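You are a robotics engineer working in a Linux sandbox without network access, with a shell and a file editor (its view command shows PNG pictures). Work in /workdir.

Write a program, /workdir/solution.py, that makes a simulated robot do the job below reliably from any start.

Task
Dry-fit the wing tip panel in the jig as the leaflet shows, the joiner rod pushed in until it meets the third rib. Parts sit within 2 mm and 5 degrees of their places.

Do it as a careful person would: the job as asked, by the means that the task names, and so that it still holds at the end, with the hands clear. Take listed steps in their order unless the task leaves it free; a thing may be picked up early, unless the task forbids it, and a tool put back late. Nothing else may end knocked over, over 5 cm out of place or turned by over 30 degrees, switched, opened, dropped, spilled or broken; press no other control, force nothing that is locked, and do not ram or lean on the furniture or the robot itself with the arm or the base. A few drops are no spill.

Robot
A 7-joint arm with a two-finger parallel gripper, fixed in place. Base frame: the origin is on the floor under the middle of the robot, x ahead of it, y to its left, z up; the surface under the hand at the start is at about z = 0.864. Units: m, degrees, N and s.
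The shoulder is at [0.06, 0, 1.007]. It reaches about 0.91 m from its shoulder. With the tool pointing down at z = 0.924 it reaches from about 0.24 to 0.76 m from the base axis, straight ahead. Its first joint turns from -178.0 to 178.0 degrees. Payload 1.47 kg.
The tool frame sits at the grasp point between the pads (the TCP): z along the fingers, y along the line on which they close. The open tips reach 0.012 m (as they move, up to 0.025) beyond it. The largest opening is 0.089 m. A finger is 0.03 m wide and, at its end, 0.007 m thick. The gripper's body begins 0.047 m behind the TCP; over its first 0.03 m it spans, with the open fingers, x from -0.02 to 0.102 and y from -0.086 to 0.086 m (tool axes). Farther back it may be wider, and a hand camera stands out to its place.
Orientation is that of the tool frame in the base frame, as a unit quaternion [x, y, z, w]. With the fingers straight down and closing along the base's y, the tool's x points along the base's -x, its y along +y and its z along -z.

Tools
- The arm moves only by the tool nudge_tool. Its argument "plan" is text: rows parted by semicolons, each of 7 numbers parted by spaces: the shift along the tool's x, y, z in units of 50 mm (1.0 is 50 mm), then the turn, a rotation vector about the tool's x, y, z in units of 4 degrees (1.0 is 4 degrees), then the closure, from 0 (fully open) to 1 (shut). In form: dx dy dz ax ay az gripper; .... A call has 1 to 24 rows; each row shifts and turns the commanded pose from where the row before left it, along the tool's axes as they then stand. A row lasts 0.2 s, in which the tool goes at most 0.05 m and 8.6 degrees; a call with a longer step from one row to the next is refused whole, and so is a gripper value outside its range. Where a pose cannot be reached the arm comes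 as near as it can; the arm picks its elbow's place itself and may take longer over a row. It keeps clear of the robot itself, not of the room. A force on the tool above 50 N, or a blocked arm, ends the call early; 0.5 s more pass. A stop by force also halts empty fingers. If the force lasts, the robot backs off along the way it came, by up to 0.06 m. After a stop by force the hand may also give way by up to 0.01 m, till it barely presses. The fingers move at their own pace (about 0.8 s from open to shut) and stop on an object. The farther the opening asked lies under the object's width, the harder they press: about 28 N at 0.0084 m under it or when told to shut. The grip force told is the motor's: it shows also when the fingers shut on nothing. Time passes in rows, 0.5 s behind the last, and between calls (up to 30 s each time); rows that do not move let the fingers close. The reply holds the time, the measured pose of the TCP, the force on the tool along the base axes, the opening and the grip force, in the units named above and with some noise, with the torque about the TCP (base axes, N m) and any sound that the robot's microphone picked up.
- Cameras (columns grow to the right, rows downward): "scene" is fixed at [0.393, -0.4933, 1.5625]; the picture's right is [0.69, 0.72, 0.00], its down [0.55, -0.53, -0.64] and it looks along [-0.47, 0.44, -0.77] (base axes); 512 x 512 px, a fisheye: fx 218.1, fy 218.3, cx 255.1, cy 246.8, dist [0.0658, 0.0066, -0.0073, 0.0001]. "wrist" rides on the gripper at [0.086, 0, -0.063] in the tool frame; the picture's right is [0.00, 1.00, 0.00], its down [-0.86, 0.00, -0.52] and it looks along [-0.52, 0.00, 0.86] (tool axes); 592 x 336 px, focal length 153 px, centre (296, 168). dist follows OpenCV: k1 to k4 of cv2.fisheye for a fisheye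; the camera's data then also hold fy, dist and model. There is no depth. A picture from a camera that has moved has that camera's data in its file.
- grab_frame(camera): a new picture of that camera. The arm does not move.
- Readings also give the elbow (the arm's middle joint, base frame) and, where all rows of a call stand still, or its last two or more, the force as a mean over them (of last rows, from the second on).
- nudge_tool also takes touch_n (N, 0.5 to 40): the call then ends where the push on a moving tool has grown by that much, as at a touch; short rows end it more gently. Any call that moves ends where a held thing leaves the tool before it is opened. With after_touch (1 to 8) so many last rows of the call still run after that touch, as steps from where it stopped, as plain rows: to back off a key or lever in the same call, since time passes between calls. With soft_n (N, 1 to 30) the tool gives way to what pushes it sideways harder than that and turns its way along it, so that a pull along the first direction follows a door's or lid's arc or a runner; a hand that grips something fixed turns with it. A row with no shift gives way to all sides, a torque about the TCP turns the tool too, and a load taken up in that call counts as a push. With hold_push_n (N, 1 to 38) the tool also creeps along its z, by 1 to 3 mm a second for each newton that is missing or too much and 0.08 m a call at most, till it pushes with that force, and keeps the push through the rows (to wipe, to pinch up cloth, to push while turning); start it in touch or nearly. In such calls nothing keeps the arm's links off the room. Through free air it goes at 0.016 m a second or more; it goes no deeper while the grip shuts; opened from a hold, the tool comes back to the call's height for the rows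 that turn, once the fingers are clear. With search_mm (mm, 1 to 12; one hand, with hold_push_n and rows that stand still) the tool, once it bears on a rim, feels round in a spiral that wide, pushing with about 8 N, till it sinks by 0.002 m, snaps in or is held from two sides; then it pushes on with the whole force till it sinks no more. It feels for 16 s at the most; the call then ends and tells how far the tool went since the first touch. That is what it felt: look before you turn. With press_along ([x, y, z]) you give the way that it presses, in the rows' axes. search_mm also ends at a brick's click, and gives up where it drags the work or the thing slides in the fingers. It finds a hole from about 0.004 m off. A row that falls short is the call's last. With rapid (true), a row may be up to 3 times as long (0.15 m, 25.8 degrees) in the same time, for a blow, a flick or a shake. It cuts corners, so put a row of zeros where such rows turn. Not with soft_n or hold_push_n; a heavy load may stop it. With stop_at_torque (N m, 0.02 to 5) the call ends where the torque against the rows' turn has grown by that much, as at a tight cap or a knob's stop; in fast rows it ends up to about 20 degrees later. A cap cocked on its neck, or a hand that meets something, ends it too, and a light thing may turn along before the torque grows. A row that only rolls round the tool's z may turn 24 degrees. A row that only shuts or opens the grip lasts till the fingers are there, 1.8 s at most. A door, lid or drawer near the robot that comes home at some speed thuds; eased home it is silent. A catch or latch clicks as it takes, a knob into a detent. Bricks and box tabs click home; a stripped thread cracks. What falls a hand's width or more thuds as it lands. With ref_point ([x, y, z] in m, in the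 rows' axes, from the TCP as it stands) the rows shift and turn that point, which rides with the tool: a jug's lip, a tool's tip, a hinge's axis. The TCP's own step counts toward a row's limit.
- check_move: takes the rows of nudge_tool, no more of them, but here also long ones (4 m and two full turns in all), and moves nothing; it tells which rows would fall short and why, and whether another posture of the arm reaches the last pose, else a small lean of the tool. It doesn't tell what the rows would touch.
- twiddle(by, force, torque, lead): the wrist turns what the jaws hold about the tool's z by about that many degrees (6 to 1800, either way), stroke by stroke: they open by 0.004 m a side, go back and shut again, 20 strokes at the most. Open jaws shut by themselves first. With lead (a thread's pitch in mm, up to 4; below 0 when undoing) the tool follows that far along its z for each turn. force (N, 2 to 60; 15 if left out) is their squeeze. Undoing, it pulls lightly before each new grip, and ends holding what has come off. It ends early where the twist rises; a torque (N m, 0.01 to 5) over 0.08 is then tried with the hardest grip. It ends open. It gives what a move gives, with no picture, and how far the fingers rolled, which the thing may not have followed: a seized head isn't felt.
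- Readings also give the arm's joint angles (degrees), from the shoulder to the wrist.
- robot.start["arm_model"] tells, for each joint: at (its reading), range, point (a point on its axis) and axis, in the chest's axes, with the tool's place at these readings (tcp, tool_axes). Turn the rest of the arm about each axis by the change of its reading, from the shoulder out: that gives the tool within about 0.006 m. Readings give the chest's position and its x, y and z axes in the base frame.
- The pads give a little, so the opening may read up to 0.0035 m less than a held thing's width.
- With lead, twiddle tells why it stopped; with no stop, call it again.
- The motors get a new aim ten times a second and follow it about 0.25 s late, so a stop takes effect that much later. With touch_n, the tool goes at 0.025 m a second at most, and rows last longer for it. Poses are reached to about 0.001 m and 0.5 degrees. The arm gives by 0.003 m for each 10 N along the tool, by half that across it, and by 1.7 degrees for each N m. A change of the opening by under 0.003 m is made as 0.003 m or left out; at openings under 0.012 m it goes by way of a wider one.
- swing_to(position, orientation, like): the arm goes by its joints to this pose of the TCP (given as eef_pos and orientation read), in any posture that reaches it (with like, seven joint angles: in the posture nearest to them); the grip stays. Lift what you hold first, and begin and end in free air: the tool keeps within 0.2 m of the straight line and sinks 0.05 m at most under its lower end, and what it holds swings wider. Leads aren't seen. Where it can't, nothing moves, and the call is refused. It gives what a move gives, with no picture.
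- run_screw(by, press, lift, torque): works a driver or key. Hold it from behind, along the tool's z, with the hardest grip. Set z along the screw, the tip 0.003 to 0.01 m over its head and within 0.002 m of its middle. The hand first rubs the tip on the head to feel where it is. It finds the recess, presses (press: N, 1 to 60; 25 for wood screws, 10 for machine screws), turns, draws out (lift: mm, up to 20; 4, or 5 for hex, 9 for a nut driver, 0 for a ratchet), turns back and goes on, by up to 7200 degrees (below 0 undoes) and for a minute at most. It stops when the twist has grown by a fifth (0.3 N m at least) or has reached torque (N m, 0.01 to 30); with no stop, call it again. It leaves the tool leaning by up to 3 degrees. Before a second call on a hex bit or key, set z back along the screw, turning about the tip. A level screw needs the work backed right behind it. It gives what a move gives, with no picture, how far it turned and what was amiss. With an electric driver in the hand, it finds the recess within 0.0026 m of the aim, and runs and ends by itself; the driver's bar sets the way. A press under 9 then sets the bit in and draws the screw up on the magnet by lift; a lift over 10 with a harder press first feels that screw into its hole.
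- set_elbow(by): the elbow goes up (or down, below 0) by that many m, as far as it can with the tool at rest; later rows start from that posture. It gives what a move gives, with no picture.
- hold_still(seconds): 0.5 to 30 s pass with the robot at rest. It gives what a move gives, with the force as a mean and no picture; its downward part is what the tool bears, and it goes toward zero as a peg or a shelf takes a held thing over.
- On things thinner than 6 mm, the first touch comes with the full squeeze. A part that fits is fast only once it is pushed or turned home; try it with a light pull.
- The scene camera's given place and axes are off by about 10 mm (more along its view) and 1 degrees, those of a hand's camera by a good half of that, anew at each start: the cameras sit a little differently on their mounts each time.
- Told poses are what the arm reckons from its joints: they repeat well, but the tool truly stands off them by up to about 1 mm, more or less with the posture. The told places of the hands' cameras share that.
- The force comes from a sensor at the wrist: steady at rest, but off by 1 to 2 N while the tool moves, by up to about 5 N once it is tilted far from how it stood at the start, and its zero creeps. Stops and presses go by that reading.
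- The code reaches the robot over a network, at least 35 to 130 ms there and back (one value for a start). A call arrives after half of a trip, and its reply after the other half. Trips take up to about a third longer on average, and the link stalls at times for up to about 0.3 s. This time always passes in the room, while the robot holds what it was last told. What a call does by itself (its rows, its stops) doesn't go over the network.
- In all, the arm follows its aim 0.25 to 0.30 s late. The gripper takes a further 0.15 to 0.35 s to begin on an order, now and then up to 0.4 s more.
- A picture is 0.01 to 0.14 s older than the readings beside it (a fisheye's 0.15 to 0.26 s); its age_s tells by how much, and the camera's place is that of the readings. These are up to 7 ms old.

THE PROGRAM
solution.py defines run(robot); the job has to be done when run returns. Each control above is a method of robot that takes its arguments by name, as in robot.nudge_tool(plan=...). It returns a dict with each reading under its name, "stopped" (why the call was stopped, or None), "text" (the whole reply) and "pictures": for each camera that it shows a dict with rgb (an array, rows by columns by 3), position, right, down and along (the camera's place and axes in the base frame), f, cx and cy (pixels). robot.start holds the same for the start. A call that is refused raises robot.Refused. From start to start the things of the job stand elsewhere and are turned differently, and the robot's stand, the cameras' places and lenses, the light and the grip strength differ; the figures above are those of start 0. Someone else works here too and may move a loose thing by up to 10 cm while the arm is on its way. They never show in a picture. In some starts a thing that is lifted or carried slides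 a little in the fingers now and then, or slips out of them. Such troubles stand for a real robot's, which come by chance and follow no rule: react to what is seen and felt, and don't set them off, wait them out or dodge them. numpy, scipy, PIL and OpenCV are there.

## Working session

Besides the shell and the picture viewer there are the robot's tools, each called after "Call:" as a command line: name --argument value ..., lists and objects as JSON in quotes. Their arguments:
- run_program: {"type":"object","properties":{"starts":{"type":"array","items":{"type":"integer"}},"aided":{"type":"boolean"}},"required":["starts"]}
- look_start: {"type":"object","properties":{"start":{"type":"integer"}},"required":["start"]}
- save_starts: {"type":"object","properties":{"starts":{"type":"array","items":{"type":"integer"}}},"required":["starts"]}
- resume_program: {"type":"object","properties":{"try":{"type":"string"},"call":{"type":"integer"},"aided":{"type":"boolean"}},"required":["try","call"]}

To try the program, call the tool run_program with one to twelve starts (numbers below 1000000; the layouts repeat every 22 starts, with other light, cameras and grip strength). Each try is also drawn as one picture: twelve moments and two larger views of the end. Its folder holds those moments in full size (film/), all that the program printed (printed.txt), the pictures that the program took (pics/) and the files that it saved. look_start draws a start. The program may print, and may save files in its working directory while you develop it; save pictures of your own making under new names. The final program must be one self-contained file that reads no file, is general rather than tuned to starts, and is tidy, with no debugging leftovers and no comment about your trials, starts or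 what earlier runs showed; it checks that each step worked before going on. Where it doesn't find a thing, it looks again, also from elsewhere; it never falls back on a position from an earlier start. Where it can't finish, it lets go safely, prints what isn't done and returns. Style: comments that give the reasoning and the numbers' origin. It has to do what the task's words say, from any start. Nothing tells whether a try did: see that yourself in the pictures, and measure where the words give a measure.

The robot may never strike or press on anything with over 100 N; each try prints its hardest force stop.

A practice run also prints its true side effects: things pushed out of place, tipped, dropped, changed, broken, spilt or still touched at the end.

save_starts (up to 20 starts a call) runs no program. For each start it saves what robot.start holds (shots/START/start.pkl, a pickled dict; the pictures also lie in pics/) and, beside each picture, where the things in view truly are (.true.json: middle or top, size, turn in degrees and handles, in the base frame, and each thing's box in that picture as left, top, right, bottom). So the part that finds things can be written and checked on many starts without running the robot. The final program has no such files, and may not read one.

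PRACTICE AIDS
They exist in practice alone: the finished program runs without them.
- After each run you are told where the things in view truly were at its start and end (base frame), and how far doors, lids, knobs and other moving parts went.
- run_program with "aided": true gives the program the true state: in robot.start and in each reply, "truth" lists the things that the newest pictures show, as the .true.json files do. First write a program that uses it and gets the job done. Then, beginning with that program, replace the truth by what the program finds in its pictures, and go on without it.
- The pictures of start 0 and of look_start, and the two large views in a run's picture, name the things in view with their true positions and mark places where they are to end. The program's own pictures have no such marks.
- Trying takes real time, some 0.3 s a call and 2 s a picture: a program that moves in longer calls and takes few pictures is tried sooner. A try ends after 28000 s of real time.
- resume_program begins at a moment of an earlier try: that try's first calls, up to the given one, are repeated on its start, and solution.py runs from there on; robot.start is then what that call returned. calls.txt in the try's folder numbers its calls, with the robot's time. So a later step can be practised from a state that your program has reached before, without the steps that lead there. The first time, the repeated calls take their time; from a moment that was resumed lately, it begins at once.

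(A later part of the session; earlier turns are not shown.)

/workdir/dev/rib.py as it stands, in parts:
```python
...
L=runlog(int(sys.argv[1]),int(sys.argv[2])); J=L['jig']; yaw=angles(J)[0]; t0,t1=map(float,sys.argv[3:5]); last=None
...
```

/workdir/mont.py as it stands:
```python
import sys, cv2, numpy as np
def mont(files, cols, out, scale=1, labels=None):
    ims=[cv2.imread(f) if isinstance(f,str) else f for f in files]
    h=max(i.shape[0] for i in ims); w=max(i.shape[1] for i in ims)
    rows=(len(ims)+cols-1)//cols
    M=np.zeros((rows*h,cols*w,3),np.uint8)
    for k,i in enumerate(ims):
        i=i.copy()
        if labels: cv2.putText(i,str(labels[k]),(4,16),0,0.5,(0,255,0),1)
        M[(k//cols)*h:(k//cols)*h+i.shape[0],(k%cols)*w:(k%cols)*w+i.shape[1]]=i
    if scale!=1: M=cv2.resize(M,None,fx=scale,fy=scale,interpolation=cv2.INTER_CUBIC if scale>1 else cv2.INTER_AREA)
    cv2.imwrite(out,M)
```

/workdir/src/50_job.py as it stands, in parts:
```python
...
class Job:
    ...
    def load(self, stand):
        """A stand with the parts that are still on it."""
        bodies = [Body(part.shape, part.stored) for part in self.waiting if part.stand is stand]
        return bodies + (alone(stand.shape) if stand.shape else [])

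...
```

```bash
cd /workdir && cat src/60_fit.py src/70_run.py src/90_debug.py; cat go.sh; cat exp/e5.py exp/e8.py; cat dev/short.sh
```

```text
    # ------------------------------------------------------------ setting parts into the jig

    def present(self, place, height):
        """Holds the part over its place and measures how it lies in the hand. Gives the view from there and the jig
        as that view has it: the arm's small errors change with its posture, and cancel within one picture."""
        arm, shape = self.arm, self.arm.part.shape
        arm.travel(leaning(above(self.jig @ place, height) @ inv(arm.held)), self.bench + CLEAR)
        view = arm.look()
        seen = fit([view], view.hand, [Body(shape, arm.held)], (1, 0.4, 0.4, 0.3, 0.4, 0.3))
        arm.held = inv(view.hand) @ seen.pose @ arm.held
        others = [Body(shape, view.hand @ arm.held), *placed(self.jig, self.fitted)]
        jig = fit([view], self.jig, alone(JIG), (1, 1, 0.5, 0.1, 0.1, 0.3), others).pose
        print('   in hand', untwist(inv(view.hand) @ seen.pose), seen.support, arm.opening, 'jig', untwist(inv(self.jig) @ jig))  #D
        return view, level(jig, self.jig[2, 3])

    def sweep(self, about, move):
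        """Bears lightly on what is in the way and slides to and fro, so that an edge drops into its gap.
        Move is a shift and turn in the frame about; the slide ends where the gap's wall stops it."""
        arm = self.arm
        start = above(arm.aim, -1)
        arm.follow([start])
        arm.follow([about @ twist(share * move) @ inv(about) @ start for share in (0.5, 1, 0.5, 0, -0.5, -1, -0.5, 0)], touch_n=4)
        print('      sweep', move, bool(arm.reply['stopped']), about[:3, :3].T @ arm.force)  #D

    def seat(self, goal, held, moves, within, probe=(0, 0, 0), tilt=frame(), beyond=2):
        """Lowers a frame that the hand holds to its goal. Where it stops short, it is swept by one of the moves
        after the other, till the probe point is within that height of its place. Gives the height that is left."""
        arm = self.arm
        for move in (*moves, None):
            arm.feel(goal @ level(inv(goal) @ arm.aim @ held, -beyond) @ tilt @ inv(held), 2, 3)
            height = carry(inv(goal) @ arm.pose @ held, probe)[2] - probe[2]
            print('    down', bool(arm.reply['stopped']), round(height, 1), untwist(inv(goal) @ arm.pose @ held), goal[:3, :3].T @ arm.force)  #D
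            if height < within or move is None:
                return height
            self.sweep(goal, move)

    def press(self, point, moves):
        """Feels with the shut fingertips how far a part's top stands over that point of the jig. A part that stands
        proud is rubbed to and fro, so that it slides off whatever it rides on. The hand leans, so only the
        tips' edge on the robot's side bears."""
        arm, spot = self.arm, self.jig @ frame(*point)
        hand = leaning(spot @ frame(0, 7, -tip_height(0), 180), spot @ frame(yaw=90), least=12)
        arm.set_opening(0)
        arm.travel(leaning(above(hand, 14)), self.bench + CLEAR)
        print('   press', point)  #D
        height = self.seat(spot, inv(hand) @ spot, moves, 1, beyond=4)
        self.withdraw()
        return height

    # Each put_ method brings the held part to its place and tells whether it went in far enough to be let go.

    def put_spar(self, place):
        arm = self.arm
        goal = self.present(place, 30)[1] @ place
        # The root post is taller than the stop at the tip, so the spar can be run up to it first.
        arm.go(goal @ frame(3, 0, 30) @ inv(arm.held))
        arm.feel(goal @ frame(3, 0, 17) @ inv(arm.held), 2)
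        arm.feel(goal @ frame(-4, 0, 17) @ inv(arm.held), 1.5)
        print('    post', untwist(inv(goal) @ arm.pose @ arm.held))  #D
        arm.follow([goal @ frame((inv(goal) @ arm.pose @ arm.held)[0, 3] + 0.6, 0, 17) @ inv(arm.held)])
        return self.seat(goal, arm.held, [2 * ALONG, 2 * ACROSS, 3 * ALONG, 3 * ACROSS], 3) < 5.5

    def put_edge(self, place):
        arm = self.arm
        # Front edge first: tilted like that it comes down behind the front guides with its tail still high.
        tilt = frame(0, -11.5, 2.2, roll=7) @ frame(0, 13)
        jig = self.present(place @ tilt, 12)[1]
        arm.go(above(jig @ place @ tilt, 10) @ inv(arm.held))
        height = self.seat(jig @ place @ level(tilt), arm.held, [2.5 * ALONG] * 2, 1, tilt=frame(roll=7))
        arm.feel(jig @ frame(0, -5) @ inv(jig) @ arm.aim, 4)
        print('    guides', untwist(inv(jig @ place @ level(tilt)) @ arm.pose @ arm.held), jig[:3, :3].T @ arm.force)  #D
        return height < 8

    def put_rib(self, place):
        arm, station = self.arm, place[0, 3]
        view, jig = self.present(place, 26)
        # Spar and trailing edge have some play, so the rib is aimed at slot and notch as they lie.
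        others = [Body(RIB, view.hand @ arm.held), Body(JIG, jig), *placed(jig, self.fitted[2:])]
        spar, edge = (fit([view], jig @ body.pose, alone(body.shape), (0.6, 0.3, 0.2, 0.2, 0.05, 0.15), others)
                      for body in self.fitted[:2])
        slot, notch = carry(inv(jig) @ spar.pose, [station, 0, 0]), carry(inv(jig) @ edge.pose, [station, -10, 0])
        print('   slot', slot - [station, SPAR_Y, 0], spar.support, 'notch', notch - [station, 62.3, 0], edge.support)  #D
        goal = jig @ frame(*slot[:2], 0, -np.degrees(np.arctan2(*(notch - slot)[:2])))
        held = arm.held @ frame(0, SPAR_Y - RIB_Y)
        # The tail is kept up till the slot is on the spar: dragged to and fro it would tip the trailing edge over.
        raised = frame(roll=2.5)
        arm.go(above(goal, 24) @ raised @ inv(held))
        if self.seat(goal, held, [2 * ACROSS, 2 * ALONG, 3 * ACROSS, 3 * ALONG], 5.5, tilt=raised) >= 5.5:
            return False
        self.seat(goal, held, [1.5 * ROUND, 2.5 * ROUND], 5, probe=(0, 97, 0))
        return True

    def put_block(self, place):
        arm = self.arm
        goal = self.present(frame(2) @ place, 34)[1] @ place @ frame(0, SPAR_Y - RIB_Y)
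        held = arm.held @ frame(0, SPAR_Y - RIB_Y)
        # It passes the last rib's crown at a distance, and closes up to it over the spar.
        arm.go(goal @ frame(2, 0, 34) @ inv(held))
        arm.feel(goal @ frame(2, 0, 23) @ inv(held), 2)
        arm.feel(goal @ frame(0, 0, 21) @ inv(held), 2)
        # One finger comes down on that rib, which leaves the block to slide the rest of the way.
        rest = 27 - inv(held)[2, 3]
        height = self.seat(goal, held, [2 * ACROSS, 1.5 * ALONG, 3 * ACROSS, 1.5 * ROUND, 2.5 * ALONG], rest + 1.2)
        arm.follow([above(arm.aim, 1)])
        return height < 14

    def put_stick(self, place):
        arm = self.arm
        goal = self.present(place, 22)[1] @ place
        arm.go(above(goal, 14) @ inv(arm.held))
        return self.seat(goal, arm.held, [2 * ACROSS, 2.5 * ALONG, ROUND, 3 * ACROSS], 2) < 4

    def thread(self, tip, face, lever):
        """Feeds the rod's tip through the bore in the rib with that face, pecking round its rim if need be.
        For that the rod swivels about a point that far behind the face. Tells whether it got through."""
        arm = self.arm
        line = arm.aim @ tip @ frame(face - (inv(self.jig) @ arm.aim @ tip)[0, 3])
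        for peck in range(30):
            y, z = 0.45 * np.sqrt(peck) * np.array([np.cos(2.4 * peck), np.sin(2.4 * peck)])      # a sunflower's spiral
            aside = line @ frame(-lever) @ frame(yaw=np.degrees(y / lever), pitch=-np.degrees(z / lever)) @ frame(lever)
            arm.follow(arm.way_to(aside @ frame(-3) @ inv(tip), 5))
            arm.feel(aside @ frame(7) @ inv(tip), 1.5)
            print('    peck', round(y, 1), round(z, 1), six(inv(self.jig) @ arm.pose @ tip) - [face, 0, 0, 0, 0, 0], self.jig[:3, :3].T @ arm.force)  #D
            if (inv(self.jig) @ arm.pose @ tip)[0, 3] > face + 4:
                self.ease()
                return True
        return False

    def ease(self):
        """The ribs are loose, and a rod that is fed too high lifts them. So it is let down onto the bore's floor."""
        self.arm.feel(above(self.arm.aim, -3), 1, 1)
        print('    eased', bool(self.arm.reply['stopped']), six(inv(self.jig) @ self.arm.pose), self.jig[:3, :3].T @ self.arm.force)  #D

    def shift_along(self, distance):
        """The aim, moved along the jig toward the tip."""
        return self.jig @ frame(distance) @ inv(self.jig) @ self.arm.aim

    def put_rod(self, place):
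        """Feeds the rod through the two bored ribs, as far as the hand can go beside the root post."""
        arm, jig = self.arm, self.jig
        # The rod is round, so the hand can lean about it to reach the far end of the jig.
        high = jig @ frame(-136, BORE[0], 25)
        tip = inv(leaning(high @ inv(arm.held @ frame(65)), high @ frame(yaw=90))) @ high
        arm.travel(high @ inv(tip), self.bench + CLEAR)
        # The camera cannot tell how high the tip is in the hand; a touch on the plan can.
        touched = arm.touch(above(high, -28) @ inv(tip), 1.2, 2)
        error = (inv(jig) @ arm.pose @ tip)[2, 3] - 5
        print('    plan', touched, error, jig[:3, :3].T @ arm.force)  #D
        if touched and error < 9:
            tip = tip @ frame(z=-error)
            arm.go(jig @ frame(-136, *BORE) @ inv(tip), 5)
            if self.thread(tip, STATIONS[0] - 1.5, 128):
                arm.feel(arm.aim @ tip @ frame(40) @ inv(tip), 3)
                self.ease()
                if self.thread(tip, STATIONS[1] - 1.5, 50):
                    arm.feel(self.shift_along(-180 - (inv(jig) @ arm.pose)[0, 3]), 3)
                    print('    fed', six(inv(jig) @ arm.pose @ tip), jig[:3, :3].T @ arm.force)  #D
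                    return True
        arm.follow(arm.way_to(self.shift_along(-136 - (inv(jig) @ arm.pose @ tip)[0, 3]), 3))
        return False

    def push_rod(self, place):
        """Pushes the rod home with the side of the shut fingers. Gives how far its end stands out beyond its place."""
        arm, end = self.arm, self.jig @ place @ frame(-65)
        pusher = leaning(end @ frame(-52, 4, -6), end @ frame(-52, 0, 0, 90))
        arm.grip(0)
        arm.travel(pusher, self.bench + CLEAR)
        for force in (3, 6):
            arm.touch(end @ frame(42) @ inv(end) @ pusher, force, 5)
            # With the rod against the third rib, the finger's middle reads 14.1 mm from the place of the rod's end.
            proud = -(inv(end) @ arm.pose)[0, 3] - 14.1
            print('    pushed', proud, self.jig[:3, :3].T @ arm.force)  #D
            if proud < 1.2:
                break
        arm.go(self.shift_along(-12), 10)
        self.withdraw()
        return proud

    # ------------------------------------------------------------ the steps

    def fetch(self, part):
        """If the tip block could not be taken by its crown where it lay, it is set down and taken afresh."""
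        self.pick(part)
        if part is BLOCK and norm(untwist(self.arm.held @ BLOCK.grip)) > 4:
            self.stow()
            self.pick(part)

    def insert(self, step):
        """Puts the held part in and lets go. A part that does not go in gets a second try, and is then
        taken back for a fresh grip: let go too high it would fall over."""
        for _ in range(2):
            if step.put(self, step.place):
                self.release(step.part.width + step.part.play)
                return True
            print('    GAVE UP')  #D
            self.withdraw()
        self.stow()
        return False

    def standing_out(self, step):
        """By how much the part is felt to stand out of its place, at each of its marks. Pressing drives it home."""
        heights = [self.press(*mark) for mark in step.marks] or [self.push_rod(step.place)]
        print('   heights', np.round(heights, 1))  #D
        return np.array(heights)

    def install(self, step):
        """Fetches a part, puts it in and feels whether it is home. One that is not is taken out and put in again."""
        part, place, proud = step.part, self.jig @ step.place, None
        for _ in range(6):
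            try:
                if proud is None:
                    self.fetch(part)
                elif part is JOINER_ROD and min(proud) > 0:
                    break                # lifting it would pull the ribs out
                elif min(proud) < -3 or not self.take(part, above(place, np.mean(proud))):
                    self.recover(part, place)
                    self.fetch(part)
                proud = self.standing_out(step) if self.insert(step) else None
            except Dropped as drop:
                print('DROPPED', drop)  #D
                self.withdraw()
                self.recover(part, drop.pose)
                proud = None
            if proud is not None and is_home(proud):
                self.fitted.append(Body(part.shape, step.place))
                return
        raise Trouble(f"the {part.name} does not go into its place")

    def let_go(self):
        """Ends safely: what the hand holds goes back onto its stand, or else is set down where it is."""
        arm = self.arm
        try:
            self.withdraw()
            if arm.part:
                self.stow()
        except (Trouble, arm.robot.Refused):
            if arm.part:
                arm.hold(None)
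                arm.feel(above(arm.aim, self.bench - arm.aim[2, 3]), 2)
                self.release(arm.opening + 9)


def is_home(proud):
    """Seated parts read from 1.7 mm low to 0.3 mm high, and what rides on something reads 3 mm or more."""
    return -3 < min(proud) and max(proud) < 1.5


# A step of the leaflet: the part, its place in the jig, how it is put in, and the marks at which it is pressed.
# A mark is a point on the part's top and the ways to rub it there.
Step = namedtuple("Step", "part place put marks")


def both_ends(y, z, *moves):
    return [((x, y, z), moves) for x in (-100, 100)]


def leaflet(job):
    """The steps in their order. Which rib goes where is told when their turn comes."""
    yield Step(MAIN_SPAR, frame(0, SPAR_Y), Job.put_spar, both_ends(-39.5, 17.4, 2 * ALONG))
    yield Step(EDGE, frame(0, 72.2), Job.put_edge, both_ends(75, 3.7, 2.5 * ACROSS, 2.5 * ALONG))
    for rib, x in zip(job.sort_ribs(), STATIONS):
        yield Step(rib, frame(x, RIB_Y), Job.put_rib, [((x, 45, 11.7), [1.5 * ALONG, 2.5 * ALONG]), ((x, -28, 26.9), [ACROSS])])
    yield Step(BLOCK, frame(137.3, RIB_Y), Job.put_block,
               [((145, -28, 26.9), [2 * ALONG, 2 * ROUND, 2 * ACROSS]), ((145, 45, 11.7), [1.5 * ALONG])])
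    yield Step(NOSE, frame(-10.5, -74, 13.5), Job.put_stick, both_ends(-78, 15.6, 2 * ACROSS, 2 * ALONG))
    yield Step(CAP, frame(-10.5, SPAR_Y, 21), Job.put_stick, both_ends(-40, 26.6, 2 * ACROSS, 2 * ALONG))
    yield Step(JOINER_ROD, frame(STATIONS[2] - 1.5 - 65, *BORE), Job.put_rod, [])


def run(robot):
    job, done = Job(robot), []
    try:
        job.survey()
        for step in leaflet(job):
            job.install(step)
            done.append(step)
        # Feeding the rod may have lifted the root end, so what lies there is pressed down once more.
        for step in done[1:4] + done[-3:-1]:
            if not is_home([job.press(*step.marks[0])]):
                raise Trouble(f"the {step.part.name} has come out of its place")
        print("The panel is dry-fitted, with the joiner rod against the third rib.")
    except (Trouble, robot.Refused) as trouble:
        left = [part.name for part in PARTS if not any(step.part is part for step in done)]
        print(f"Not done: {trouble}. Not fitted: {', '.join(left) or 'nothing'}.")
        try:
            job.let_go()
        except (Trouble, robot.Refused) as trouble:
            print(f"The hand could not be brought clear: {trouble}.")


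# ---------------------------------------------------------------- debug
import pickle, os, time, traceback, builtins, random
np.set_printoptions(precision=2, suppress=True, linewidth=200)
LOG = dict(views=[], calls=[], searches=[])
def six(p): return np.r_[p[:3, 3], angles(p)]
_look = Arm.look
def look(self):
    got = {}; grab = self.robot.grab_frame
    class R:
        def grab_frame(s, **k): got.update(grab(**k)); return got
    robot, self.robot = self.robot, R()
    try: v = _look(self)
    finally: self.robot = robot
    c = self.camera
    LOG['views'].append(dict(hand=v.hand, opening=self.opening, mount=c.mount, focal=c.focal, centre=c.centre, told=c.told, call=len(LOG['calls']), truth=got.get('truth'), t=got.get('t')))
    v.number = len(LOG['views']) - 1
    return v
Arm.look = look
_note = Arm.note
def note(self, reply):
    _note(self, reply)
    LOG['calls'].append({k: reply.get(k) for k in ('t', 'eef_pos', 'orientation', 'contact_force', 'torque', 'grip_width', 'grasp_force', 'joint angles', 'stopped', 'text', 'truth')})
Arm.note = note
def dump(): pickle.dump(LOG, open('log.pkl', 'wb'))
def state(job):
    return dict(jig=job.jig, bench=job.bench, white=job.white, stands=dict(job.stands), waiting=[p.name for p in job.waiting],
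              fitted=[([p.name for p in PARTS if p.shape is b.shape][0], b.pose) for b in job.fitted], mount=job.arm.camera.mount, told=job.arm.camera.told,
              focal=job.arm.camera.focal, centre=job.arm.camera.centre, aim=job.arm.aim, closure=job.arm.closure, extra=getattr(job, 'extra', None))
def keep(job, name):
    pickle.dump(state(job), open(f'state_{name}.pkl', 'wb')); print('KEEP', name, 't', job.arm.reply['t'])
def restore(robot, path):
    st = pickle.load(open('/workdir/runs/' + path, 'rb')); job = Job.__new__(Job); arm = job.arm = Arm.__new__(Arm)
    arm.robot = robot; arm.hold(None); arm.closure = st['closure']; arm.note(robot.start); arm.aim = st['aim']
    c = arm.camera = Camera.__new__(Camera); c.mount, c.told, c.focal, c.centre = st['mount'], st['told'], st['focal'], st['centre']
    job.jig, job.bench, job.white, job.stands, job.extra = st['jig'], st['bench'], st['white'], st['stands'], st['extra']
    job.waiting = [p for p in PARTS if p.name in st['waiting']]
    job.fitted = [Body([p.shape for p in PARTS if p.name == n][0], pose) for n, pose in st['fitted']]
    arm.square_up(); return job
def quiet():
    out = open('notes.txt', 'w')
    def say(*a): builtins.print(*[round(float(x), 2) if isinstance(x, (float, np.floating)) else x for x in a], file=out, flush=True)
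    globals()['print'] = say
_sort = Job.sort_ribs
def sort_ribs(job):
    if not getattr(job, 'extra', None): job.extra = [p.name for p in _sort(job)]; print(job.extra)
    return [[p for p in PARTS if p.name == n][0] for n in job.extra]
Job.sort_ribs = sort_ribs
_over = Job.look_over
def look_over(job, line):
    LOG['searches'].append(dict(state(job), line=line, first=len(LOG['views']))); print('  look over', six(inv(job.jig) @ line), 't', job.arm.reply['t'], 'search', len(LOG['searches']) - 1)
    return _over(job, line)
Job.look_over = look_over
NAMES = 'spar edge rib1 rib2 rib3 rib4 rib5 rib6 block nose cap rod'.split()
#!/bin/bash
# [X='python settings'] go.sh [run state]: build, for a fresh start or for a resume; prints the call number
cd /workdir
if [ -n "$1" ]; then echo "RESUME = ('$1', '$2')" > /tmp/r.py; t=$(grep "KEEP $2 " runs/$1/notes.txt | awk '{print $4}'); awk -v t=$t '$2==t {print; exit}' runs/$1/calls.txt; else echo "RESUME = None" > /tmp/r.py; fi
echo "DROP = []; $X" >> /tmp/r.py
./build.sh /tmp/r.py exp/e8.py exp/e5.py
def run(robot):
    quiet()
    job = restore(robot, RESUME[0] + f'/state_{RESUME[1]}.pkl') if RESUME else Job(robot); arm = job.arm
    try:
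        if not RESUME: job.survey(); keep(job, 'survey')
        LOG['jig'] = job.jig; done = []; drops(job) if 'drops' in globals() else 0
        for name, step in zip(NAMES, leaflet(job)):
            if len(done) >= len(job.fitted):
                job.install(step); keep(job, name)
            done.append(step)
            if name == globals().get('LAST'): break
        else: print('FINAL', np.round([job.press(*step.marks[0]) for step in done[1:4] + done[-3:-1]], 1))
    except Exception as e: print(traceback.format_exc()); builtins.print(repr(e))
    dump()
def drops(job):
    random.seed(int(job.white.sum() * 1e6))
    todo = list(DROP) if isinstance(DROP, (list, tuple)) else random.sample(NAMES, DROP); print('WILL DROP', todo)
    lift = job.lift
    def bad(part, held):
        name = NAMES[len(job.fitted)]
        if name not in todo: return lift(part, held)
        todo.remove(name); arm = job.arm; u = random.uniform; arm.hold(part, held)
        arm.go(leaning(above(arm.aim, 25)), 8)
        thin = part.width < 4
        arm.go(leaning(above(arm.aim, u(5, 25)) @ frame(u(-4, 4), u(-6, 6) if thin else u(-2, 2), 0, u(-4, 4), 0, u(-12, 12) * (thin or part is BLOCK))), 8)
        arm.hold(None); arm.grip(part.width + 14); arm.closure = 1; arm.part, arm.held, arm.width = part, held, part.width
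        arm.rise(job.bench + CLEAR); arm.grip(0)
    job.lift = bad
#!/bin/bash
# short.sh RUN START FROM TO: notes between two KEEP marks, compact
sed -n "/KEEP $3 /,/KEEP $4 /p" runs/$(printf %03d $1)_start$2/notes.txt | grep -v '^    [a-z].*(.*)\|~~\|\^\^' | python3 -c "
import sys,re
for l in sys.stdin: print(re.sub(r'\[ ','[',re.sub(r' +',' ',re.sub(r'-?\d+\.\d*',lambda m:(f'{float(m.group()):.1f}' if abs(float(m.group()))<20 else f'{float(m.group()):.0f}').replace('-0.0','0').replace('.0','') if not re.match(r'0\.\d\d?$',m.group()) or '[' not in l or m.start()<l.find(']') or l[m.end():].count(']') else m.group(),l.rstrip()))))
"
```

```bash
cd /workdir && cat dev/lib.py dev/rod.py dev/rib.py dev/ed.py; cat > dev/j3.py <<'E'
import sys,pickle,glob,numpy as np
run=int(sys.argv[1])
for d in sorted(glob.glob(f'/workdir/runs/{run:03d}_start*')):
    try: L=pickle.load(open(d+'/log.pkl','rb'))
    except Exception as e: print(d,e); continue
    J=np.array([c['joint angles'] for c in L['calls'] if c['joint angles']]); T=np.array([c['t'] for c in L['calls'] if c['joint angles']])
    idx=np.linspace(0,len(J)-1,24).astype(int)
    print(d[-7:],len(J),round(T[-1]),'j3',J[idx,2].round().astype(int).tolist(),'max',np.abs(J[:,2]).max())
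E
python3 dev/j3.py 35
```

```text
# offline access to the program's parts
import sys, glob, pickle, json, time
sys.path.insert(0,'/workdir')
from mont import mont
exec(compile(''.join(open(_f).read() for _f in sorted(glob.glob('/workdir/src/[1-7]*.py'))),'src','exec'))
np.set_printoptions(precision=2,suppress=True,linewidth=170)
def old(run,k,cam=None):
    d=pickle.load(open(glob.glob(f'/workdir/runs/{run}*/*_{k:02d}.pkl')[0],'rb'))
    T=np.eye(4); T[:3,:3]=d['R']; T[:3,3]=d['eef']*1000; hand=T@inv(TOOL)
    if cam is None: cam=Camera(d,hand)
    return View(cam,d,hand,d['w']*1000)
class FakeRobot:
    def __init__(s,n): s.start=pickle.load(open(f'/workdir/shots/{n}/start.pkl','rb'))
def paint(view,groups=(),scale=2,gamma=.7,others=()):
    im=cv2.resize(view.image[...,::-1],None,fx=scale,fy=scale,interpolation=cv2.INTER_CUBIC); im=(255*np.clip(im,0,1)**gamma).astype(np.uint8)
    cols=[(0,255,0),(255,0,255),(255,255,0),(0,0,255),(0,255,255)]
    for k,(pose,parts) in enumerate(groups):
        p,n=view.outline(pose,parts,others,1.5)
        for q in (view.pixels(carry(pose,p))+.5)*scale-.5: im[int(round(q[1])),int(round(q[0]))]=cols[k%5]
    return im
def six(p): return np.r_[p[:3,3],angles(p)]
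def runlog(run,start):
    d=glob.glob(f'/workdir/runs/{run:03d}_start{start}')[0]; L=pickle.load(open(d+'/log.pkl','rb')); L['dir']=d
    L['files']=sorted(f for f in glob.glob(d+'/pics/*_wrist.png') if not f.endswith('000_wrist.png')); return L
def getview(L,k,cam=None):
    e=L['views'][k]; f=L['files'][k]; pic=json.load(open(f[:-3]+'json')); pic['rgb']=cv2.imread(f)[...,::-1].copy()
    if cam is None:
        cam=Camera(pic,e['hand']); cam.told,cam.mount,cam.focal,cam.centre=e['told'],e['mount'],e['focal'],e['centre']
    return View(cam,pic,e['hand'],e['opening'])
def dimfit(items,par,build,prior=1.0,sigma=(1,1,1,.3,.3,.3),reaches=(2,1.5,1.25,1.25),others=()):
    """items: list of [view,pose]; build(par)->parts. Fits the dims and each view's pose."""
    keys=list(par); p0=np.array([par[k] for k in keys],float); x=p0.copy(); G=[it[1] for it in items]
    def E(x):
        out=[]
        for part in build(dict(zip(keys,x))): out.append(carry(part.pose,np.vstack([q.edges[:,:2] for q in part.shape])))
        return np.vstack(out)
    pr=np.array([prior.get(k,1.0) if isinstance(prior,dict) else prior for k in keys])
    for reach in reaches:
        parts=build(dict(zip(keys,x))); E0=E(x); dE=np.stack([(E(x+.01*e)-E0)/.01 for e in np.eye(len(x))],-1)
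        n=len(x); N=n+6*len(items); H=np.zeros((N,N)); b=np.zeros(N); res=[]
        for i,it in enumerate(items):
            v=it[0]; it[1]=fit([v],it[1],parts,sigma,others,reaches=(reach,)).pose; pose=it[1]
            P,nr=v.outline(pose,parts,others)
            d=E0[:,1]-E0[:,0]; t=np.clip(np.einsum('nej,ej->ne',P[:,None]-E0[None,:,0],d)/((d*d).sum(1)+1e-9),0,1)
            k=norm(E0[None,:,0]+t[...,None]*d-P[:,None],axis=2).argmin(1); t=t[np.arange(len(P)),k][:,None,None]
            px,J6=slopes(lambda s:v.pixels(carry(pose@twist(s),P)),6); J6=np.einsum('ni,nij->nj',nr,J6)
            Jd=np.einsum('nj,njk->nk',J6[:,:3],(1-t)*dE[k,0]+t*dE[k,1]); o,w=v.nearest_edges(px,nr,reach); res.append(o[w>.3])
            w=w/(1+(o/(reach/3))**2)/.4**2; J=np.c_[Jd,J6]; ix=np.r_[:n,n+6*i:n+6*i+6]
            H[np.ix_(ix,ix)]+=J.T@(w[:,None]*J); b[ix]+=J.T@(w*o)
            h=1/np.array(sigma)**2; H[ix[n:],ix[n:]]+=h; b[ix[n:]]-=h*untwist(inv(G[i])@pose)
        H[range(n),range(n)]+=1/pr**2; b[:n]-=(x-p0)/pr**2; s=np.linalg.solve(H,b); x+=s[:n]
        for i,it in enumerate(items): it[1]=it[1]@twist(s[n+6*i:n+6*i+6])
    print('mad',1.48*np.median(np.abs(np.concatenate(res))))
    r=dict(zip(keys,x)); print({k:round(float(v),2) for k,v in r.items()}); return r
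def survey3():
    V=[old('006',0)]; cam=V[0].camera; V+=[old('006',k,cam) for k in range(1,61)]
    J=frame(267,523,880,-45); seen=[fit([v],comb(v,J,alone(JIG),(9,9,6,0,0,0),(1.5,1.5,2,1,1,1))[0],alone(JIG),[5,5,5,1,1,1],reaches=(3,2,1.5,1.25)).pose for v in V[:30]]
    J=calibrate(cam,V[:30],seen,880.3); print(six(J),untwist(inv(cam.told)@cam.mount)); return V,J
def views3():
    m,J=pickle.load(open('/workdir/dev/cal3.pkl','rb')); V=[old('006',0)]; cam=V[0].camera; cam.mount=m
    return V+[old('006',k,cam) for k in range(1,61)],J
def crop(v,im,pose,w=130,h=70,scale=4):
    c=v.pixels(pose[:3,3][None])[0]; x=int(np.clip(c[0]-w/2,0,592-w))*scale; y=int(np.clip(c[1]-h/2,0,336-h))*scale; return im[y:y+h*scale,x:x+w*scale]
def truth(n):
    T={}
    for f in glob.glob(f'/workdir/shots/{n}/pics/*.true.json'):
        for t in json.load(open(f))['things']: T.setdefault(t['name'],t)
    return T
def handof(c):
    T=np.eye(4); T[:3,:3]=Rotation.from_quat(c['orientation']).as_matrix(); T[:3,3]=1000*np.array(c['eef_pos']); return T@inv(TOOL)
def after(L,t): return [k for k,e in enumerate(L['views']) if L['calls'][e['call']-1]['t']>t]
def save(ims,cols=2,name='a'):
    ims=list(ims); h,w=ims[0].shape[:2]; ims=[cv2.resize(i,(w,h)) for i in ims]+[np.zeros_like(ims[0])]*(-len(ims)%cols)
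    cv2.imwrite(f'/workdir/v/{name}.png',np.vstack([np.hstack(ims[i:i+cols]) for i in range(0,len(ims),cols)]))
# rod.py RUN START t0 t1: hand, rod and bored ribs per call
exec(open('/workdir/dev/lib.py').read())
L=runlog(int(sys.argv[1]),int(sys.argv[2])); J=L['jig']; yaw=angles(J)[0]; t0,t1=map(float,sys.argv[3:5])
for c in L['calls']:
    if not t0<=c['t']<=t1: continue
    T=c['truth'] or []
    def f(t): return ' '.join(f'{x:.1f}' for x in carry(inv(J),1000*np.array(t['centre'])))+f" y{(wrap(t['yaw']-yaw)+90)%180-90:.0f} t{t['tilt']}"
    ribs=sorted([t for t in T if 'bored' in t['name']],key=lambda t:carry(inv(J),1000*np.array(t['centre']))[0])
    rod=[t for t in T if 'carbon' in t['name']]
    print(c['t'],' '.join(f'{x:.1f}' for x in six(inv(J)@handof(c))),'F',' '.join(f'{x:.1f}' for x in J[:3,:3].T@c['contact_force']),'S' if c['stopped'] else '','|',*[f(t)+' |' for t in rod+ribs])
# rib.py RUN START t0 t1: hand, nearest rib and spar per call
exec(open('/workdir/dev/lib.py').read())
L=runlog(int(sys.argv[1]),int(sys.argv[2])); J=L['jig']; yaw=angles(J)[0]; t0,t1=map(float,sys.argv[3:5]); last=None
def f(t): return ' '.join(f'{x:.1f}' for x in carry(inv(J),1000*np.array(t['centre'])))+f" y{(wrap(t['yaw']-yaw)+90)%180-90:.0f} t{t['tilt']}"
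for c in L['calls']:
    if not t0<=c['t']<=t1: continue
    T=c['truth'] or []; h=handof(c)
    ribs=sorted([t for t in T if ' rib' in t['name']],key=lambda t:norm(1000*np.array(t['centre'])-h[:3,3]))[:1]
    oth=[t for t in T if 'main spar' in t['name']]
    print(c['t'],' '.join(f'{x:.1f}' for x in six(inv(J)@h)[:5]),'F',' '.join(f'{x:.1f}' for x in J[:3,:3].T@c['contact_force']),'S' if c['stopped'] else '','|',*[f(t)+' |' for t in ribs+oth])
def sub(f,a,b):
    f='/workdir/'+f; t=open(f).read(); assert t.count(a)==1,(f,t.count(a),a); open(f,'w').write(t.replace(a,b))
def between(f,a,b,new):
    f='/workdir/'+f; t=open(f).read(); i=t.index(a); j=t.index(b,i+1) if b else len(t); open(f,'w').write(t[:i]+new+t[j:])
start50 283 478 j3 [1, 14, 9, 9, 12, 10, 12, 7, 29, 11, 29, 38, 32, 37, 52, 49, 57, 59, 119, 124, 55, 114, 134, 146] max 147.6
start51 485 804 j3 [1, 8, 3, 10, 34, 48, 58, 124, 130, 132, 132, 140, 134, 130, 125, 45, 23, 40, 38, 36, 65, 20, 44, 50] max 155.8
start52 546 889 j3 [-2, 13, 18, 13, 22, 16, 36, 53, 50, 49, 47, 47, 72, 121, 138, 81, 97, 84, 62, 69, 27, 26, 23, 26] max 152.1
start53 534 850 j3 [2, 7, 9, 12, 26, 21, 21, 30, 43, 37, 39, 39, 39, 38, 38, 56, 72, 55, 116, 124, 130, 117, 131, 118] max 137.7
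start54 466 758 j3 [0, 10, 9, 11, 4, 28, 20, 10, 36, 25, 17, 43, 30, 47, 21, 38, 67, 58, 48, 60, 21, 23, 37, 41] max 67.5
start55 442 741 j3 [1, 4, 4, 3, 3, 30, 29, 44, 34, 26, 53, 45, 40, 58, 47, 55, 58, 117, 129, 113, 130, 122, 143, 122] max 147.7
start56 566 1763 j3 [-57, 8, 9, 22, 20, 24, 16, 45, 34, 23, 31, 26, 52, 42, 33, 58, 52, 96, 131, 112, 114, 109, 107, 110] max 141.0
start57 451 739 j3 [2, 10, 1, 6, 4, 14, 6, 34, 26, 19, 38, 31, 45, 31, 45, 27, 48, 58, 61, 57, 67, 30, 52, 59] max 70.5
start58 473 806 j3 [2, 7, 5, 10, 4, 23, 16, 32, 22, 24, 36, 26, 26, 35, 52, 26, 37, 59, 63, 53, 68, 33, 47, 53] max 76.7
start59 502 825 j3 [0, 0, -3, 6, 20, 35, 43, 45, 48, 62, 116, 110, 125, 113, 91, 82, 88, 56, 119, 65, 116, 148, 117, 114] max 149.0
start60 457 724 j3 [0, 11, 2, 7, 4, 34, 32, 32, 49, 52, 65, 60, 97, 62, 80, 82, 119, 140, 98, 122, 135, 123, 137, 121] max 150.2
start61 248 490 j3 [0, 5, 11, 10, 9, 12, 11, 26, 7, 12, 26, 17, 28, 16, 20, 32, 18, 24, 39, 20, 26, 41, 54, 36] max 54.2
```

```bash
cd /workdir && for s in 52 53 56 59; do echo == $s; grep -n -B16 'GAVE UP' runs/035_start$s/notes.txt | grep 'down\|sweep\|GAVE\|in hand\|part' | sed -E 's/([0-9]\.[0-9])[0-9]/\1/g; s/ +/ /g' | cut -d- -f2- | head -24; done
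```

```text
== 52
 part [ 2.4 -0.1 -0.0 0.2 -0.0 -0.2] 0.7
 in hand [ 0.5 -0.2 -0.0 -0.3 0.0 0.2 ] 0.8 3.2 jig [-0.1 -0.1 0.0 0.0 0.0 0.0]
 down True 16.2 [ 0.2 0.7 16.1 2.4 -0.2 0.0] [ 0.7 -0.0 -0.5 ]
 sweep [0. 2. 0. 0. 0. 0.] False [ 2.7 -0.8 -0.2 ]
 down True 11.8 [ 0.2 0.0 11.7 2.4 -0.2 0.0] [ 0.8 0.0 -0.4 ]
 sweep [2. 0. 0. 0. 0. 0.] False [ 1.7 -0.3 -0.3 ]
 down True 7.9 [ 0.3 0.5 7.8 2.4 -0.2 0.0] [ 1.5 -0.1 -0.1 ]
 sweep [0. 3. 0. 0. 0. 0.] True [ 1.4 -0.4 2.9 ]
 down True 7.9 [ 0.2 -1.9 7.9 2.3 -0.1 0.0] [ 1.1 -0.8 0.9 ]
 sweep [3. 0. 0. 0. 0. 0.] True [0.9 0.0 0.3 ]
 down True 7.9 [ 0.3 -1.2 7.8 2.4 -0.2 0.0] [ 0.8 -0.7 0.3 ]
90: GAVE UP
 in hand [ 0.7 -0.1 -0.0 -0.3 0.0 0.1] 0.8 3.2 jig [ 0.1 -0.1 -0.2 0.0 0.0 -0.0]
 down True 17.1 [-1.1 0.2 17.1 2.5 0.0 0.1 ] [ 0.7 -0.2 0.3 ]
 sweep [0. 2. 0. 0. 0. 0.] False [ 2.3 -0.3 -0.5 ]
 down True 7.8 [0.2 0.2 7.8 2.5 0.0 0.1 ] [ 1.1 -0.4 0.1 ]
 sweep [2. 0. 0. 0. 0. 0.] False [ 1.2 -0.2 2.8]
 down True 7.8 [ 0.3 -0.2 7.8 2.5 0.0 0.1 ] [ 0.5 -0.0 0.8 ]
 sweep [0. 3. 0. 0. 0. 0.] False [ 2.0 -2.0 3.1 ]
 down True 7.8 [ 0.2 -0.9 7.8 2.2 -0.0 0.2 ] [ 1.0 -1.0 1.5 ]
 sweep [3. 0. 0. 0. 0. 0.] True [ 1.4 -0.8 2.5 ]
 down True 7.7 [ 0.4 -0.1 7.6 2.3 -0.2 0.0] [0.8 0.2 0.4 ]
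102: GAVE UP
== 53
 part [-1.5 -0.0 0.0 -0.0 -0.0 -0.0] 0.9
 in hand [-0.9 0.0 0.4 0.1 0.1 0.3] 0.8 3.1 jig [-0.1 -0.3 -0.0 0.0 -0.0 0. ]
 down True 6.7 [-0.1 0.3 6.7 2.1 -0.0 0.0] [-0.1 0.2 0.9 ]
 sweep [0. 2. 0. 0. 0. 0.] False [ 0.2 -0.9 3.1 ]
 down True 6.5 [-0.1 -0.3 6.4 2.2 -0.0 0.0] [0.1 0.4 1.4 ]
 sweep [2. 0. 0. 0. 0. 0.] False [0.3 0.0 2.6 ]
 down True 6.4 [ 0.8 0.3 6.3 2.2 -0.1 0.0] [-0.2 0.0 1.1 ]
 sweep [0. 3. 0. 0. 0. 0.] False [ 0.1 -1.1 3.4 ]
 down True 6.5 [-0.1 -0.6 6.4 2.2 -0.0 0.1] [ 0.2 -0. 1.5 ]
 sweep [3. 0. 0. 0. 0. 0.] False [-0.5 0.1 2.7 ]
 down True 6.6 [-0.0 0.1 6.5 2.5 0.0 0.0] [-0.2 0.6 1. ]
118: GAVE UP
 in hand [ 0.1 -0.0 0.2 -0.0 0.0 -0.0] 0.9 3.1 jig [ 0.2 -0.1 0.0 0.1 0.0 0.0]
 down True 7.0 [ 0.0 0.0 6.9 2.1 -0.0 -0.2] [0.0 0.2 0.7 ]
 sweep [0. 2. 0. 0. 0. 0.] False [0.2 0.2 2.9 ]
 down True 6.9 [-0.2 -0.2 6.8 2.1 -0.0 -0.2] [0.2 0.4 1. ]
 sweep [2. 0. 0. 0. 0. 0.] False [-0.7 0.4 2.3 ]
 down True 6.9 [ 0.1 0.0 6.8 2.1 -0.0 -0.2] [-0.5 0.4 0.8 ]
 sweep [0. 3. 0. 0. 0. 0.] False [-0.5 -0.8 3.1 ]
 down True 6.8 [-0.0 -0.8 6.7 2.1 -0.0 -0.2] [-0.1 -0.2 1.5 ]
 sweep [3. 0. 0. 0. 0. 0.] False [-0.7 0.3 2.5 ]
 down True 6.9 [ 0.0 -0.0 6.8 2.1 -0.0 -0.2] [-0.0 0.2 1.2 ]
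130: GAVE UP
 down True -1.7 [ 0.5 -0.0 -1.7 0.1 0.0 -0.0] [ 0.3 -0.2 0.3 ]
== 56
 part [ 0.3 -0.0 -0.0 0.1 0.0 -0.2] 0.9
 in hand [ 0.2 0.3 -0.0 -0.1 0.0 0.3 ] 0.6 2.8 jig [ 0.4 0. -0.1 0.0 -0.0 -0.0]
 down True 18.4 [ 0.1 0.1 18.4 2.2 0.0 0.1] [-0.4 0.2 0.1 ]
 sweep [0. 2. 0. 0. 0. 0.] False [-0. 0.8 0.5 ]
 down True 17.8 [-0.1 -0.6 17.8 2.2 0.0 0.1] [-0.0 0.2 -0.2 ]
 sweep [2. 0. 0. 0. 0. 0.] False [-0.1 0.2 0.4 ]
 down True 16.8 [-0.4 -0.2 16.8 2.2 0.0 0.1] [ 0.4 0.2 -0.2 ]
 sweep [0. 3. 0. 0. 0. 0.] True [-0.5 0.9 0.3 ]
 down True 16.4 [-0.0 -0.5 16.3 2.6 0.1 0.1] [-0.5 1.2 -0.4]
 sweep [3. 0. 0. 0. 0. 0.] False [-1.1 2.9 0.6 ]
 down True 15.9 [-1.2 -0.3 15.8 2.4 -0.1 0.0] [-0. 1.4 0.6 ]
93: GAVE UP
 in hand [-0.6 0.5 -0.1 -0.3 0.0 -0.5] 0.8 2.8 jig [ 0.1 0.0 -0.3 0.0 -0.0 -0.0]
 down True 20.7 [ 0.0 -0.2 20.6 2.3 -0.0 -0.1] [-0.1 0.4 0. ]
 sweep [0. 2. 0. 0. 0. 0.] True [0.1 0.2 0.1 ]
 down True 19.9 [-0.1 -0.4 19.8 2.3 -0.0 -0.1] [-0.3 0.0 0. ]
 sweep [2. 0. 0. 0. 0. 0.] False [-0.6 -1.0 0.1 ]
 down True 19.2 [-0.0 -0.2 19.1 2.3 -0.0 -0.1] [-0.1 -0. 0. ]
 sweep [0. 3. 0. 0. 0. 0.] True [ 0.4 0.5 -0.2 ]
 down True 17.3 [-0.3 0.1 17.2 2.3 -0.0 -0.1] [ 0.1 0.5 -0.2 ]
 sweep [3. 0. 0. 0. 0. 0.] False [0.1 0.1 0. ]
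 down True 16.7 [-0.6 0.3 16.6 2.3 -0.0 -0.1] [ 0.1 0.1 -0.2 ]
105: GAVE UP
== 59
 part [-0.0 -0.0 0.0 0.1 0.0 -0.2] 0.9
 in hand [-0.4 0.0 -0.0 0.0 0.0 0.1 ] 0.9 3.1 jig [-0.3 -0.0 -0.1 0.0 -0.0 -0. ]
 down True 9.0 [-0.6 0.1 9. 2.5 0.1 0.0] [ 0.2 -0.3 -0.4 ]
 sweep [0. 2. 0. 0. 0. 0.] True [ 0.1 -1.5 0.2 ]
 down True 9.3 [-0.3 0.5 9.2 2.5 0.2 0.0] [-0.0 -0.9 0.1 ]
 sweep [2. 0. 0. 0. 0. 0.] False [-0.5 -2.8 1.9 ]
 down True 9.0 [-0.3 0.4 9. 2.5 0.1 0.0] [-0.0 -0.9 -0.1 ]
 sweep [0. 3. 0. 0. 0. 0.] True [ 0.4 -1.3 1. ]
 down True 9.2 [ 0.1 0.6 9.2 2.2 -0.0 -0. ] [ 0.5 -0.7 -0.5 ]
 sweep [3. 0. 0. 0. 0. 0.] False [ 0.3 -2.9 2.5 ]
 down True 8.8 [-1.0 0.2 8.7 2.3 -0.0 0.1] [-0.3 -1.6 0.1 ]
126: GAVE UP
 in hand [ 0.0 -0.0 -0.1 -0.2 0.0 0.1 ] 0.8 3.1 jig [-0.1 0.0 -0.2 0.0 0.0 0. ]
 down True 11.4 [ 0.1 -0.2 11.4 2.1 0.0 -0.0] [ 0.0 -0.7 -0.6 ]
 sweep [0. 2. 0. 0. 0. 0.] True [ 0.2 -0.7 -0.7 ]
 down True 10.3 [-0.3 -0.2 10.2 2.6 0.0 -0.0] [ 0.4 -0.9 -1. ]
 sweep [2. 0. 0. 0. 0. 0.] False [ 0.3 -2.7 -0.6 ]
 down True 6.3 [-0.8 -0.2 6.2 2.7 0.0 -0.0] [ 1.2 -0.9 -0.6 ]
 sweep [0. 3. 0. 0. 0. 0.] True [-0.0 -1.6 1.1 ]
 down True 5.9 [-0.6 -0.2 5.9 2.7 0.1 -0.0] [ 0.3 -0.3 0. ]
 sweep [3. 0. 0. 0. 0. 0.] True [ 0.2 -1.6 1.4 ]
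 down True 5.8 [-0.6 -0.1 5.8 2.8 0.0 -0.1] [0.2 0.0 0. ]
138: GAVE UP
```

```bash
cd /workdir && for s in 56 59 53; do grep -n 'KEEP\|GAVE\|DROPPED' runs/035_start$s/notes.txt | tr '\n' ';' | cut -c1-700; echo; done
```

```text
7:KEEP survey t 52.5;20:KEEP spar t 103.5;24:DROPPED the trailing edge slipped out of the fingers;46:KEEP edge t 206.4;65:KEEP rib1 t 270.7;78:KEEP rib2 t 316.7;93:    GAVE UP;105:    GAVE UP;127:KEEP rib3 t 446.3;140:KEEP rib4 t 490.6;144:DROPPED the rib 4 of the holder slipped out of the fingers;195:KEEP rib5 t 751.7;210:KEEP rib6 t 800.4;

7:KEEP survey t 40.1;22:KEEP spar t 97.0;34:KEEP edge t 144.4;51:KEEP rib1 t 208.9;64:KEEP rib2 t 256.8;79:KEEP rib3 t 307.4;98:KEEP rib4 t 365.4;111:KEEP rib5 t 410.6;126:    GAVE UP;138:    GAVE UP;158:KEEP rib6 t 540.1;176:KEEP block t 646.9;189:KEEP nose t 691.4;204:KEEP cap t 738.6;

7:KEEP survey t 38.9;20:KEEP spar t 93.3;32:KEEP edge t 138.6;47:KEEP rib1 t 198.8;60:KEEP rib2 t 244.1;73:KEEP rib3 t 286.6;88:KEEP rib4 t 333.5;103:KEEP rib5 t 380.9;118:    GAVE UP;130:    GAVE UP;146:    GAVE UP;164:KEEP rib6 t 539.7;184:KEEP block t 644.9;195:KEEP nose t 684.9;212:KEEP cap t 734.8;226:KEEP rod t 803.9;
```

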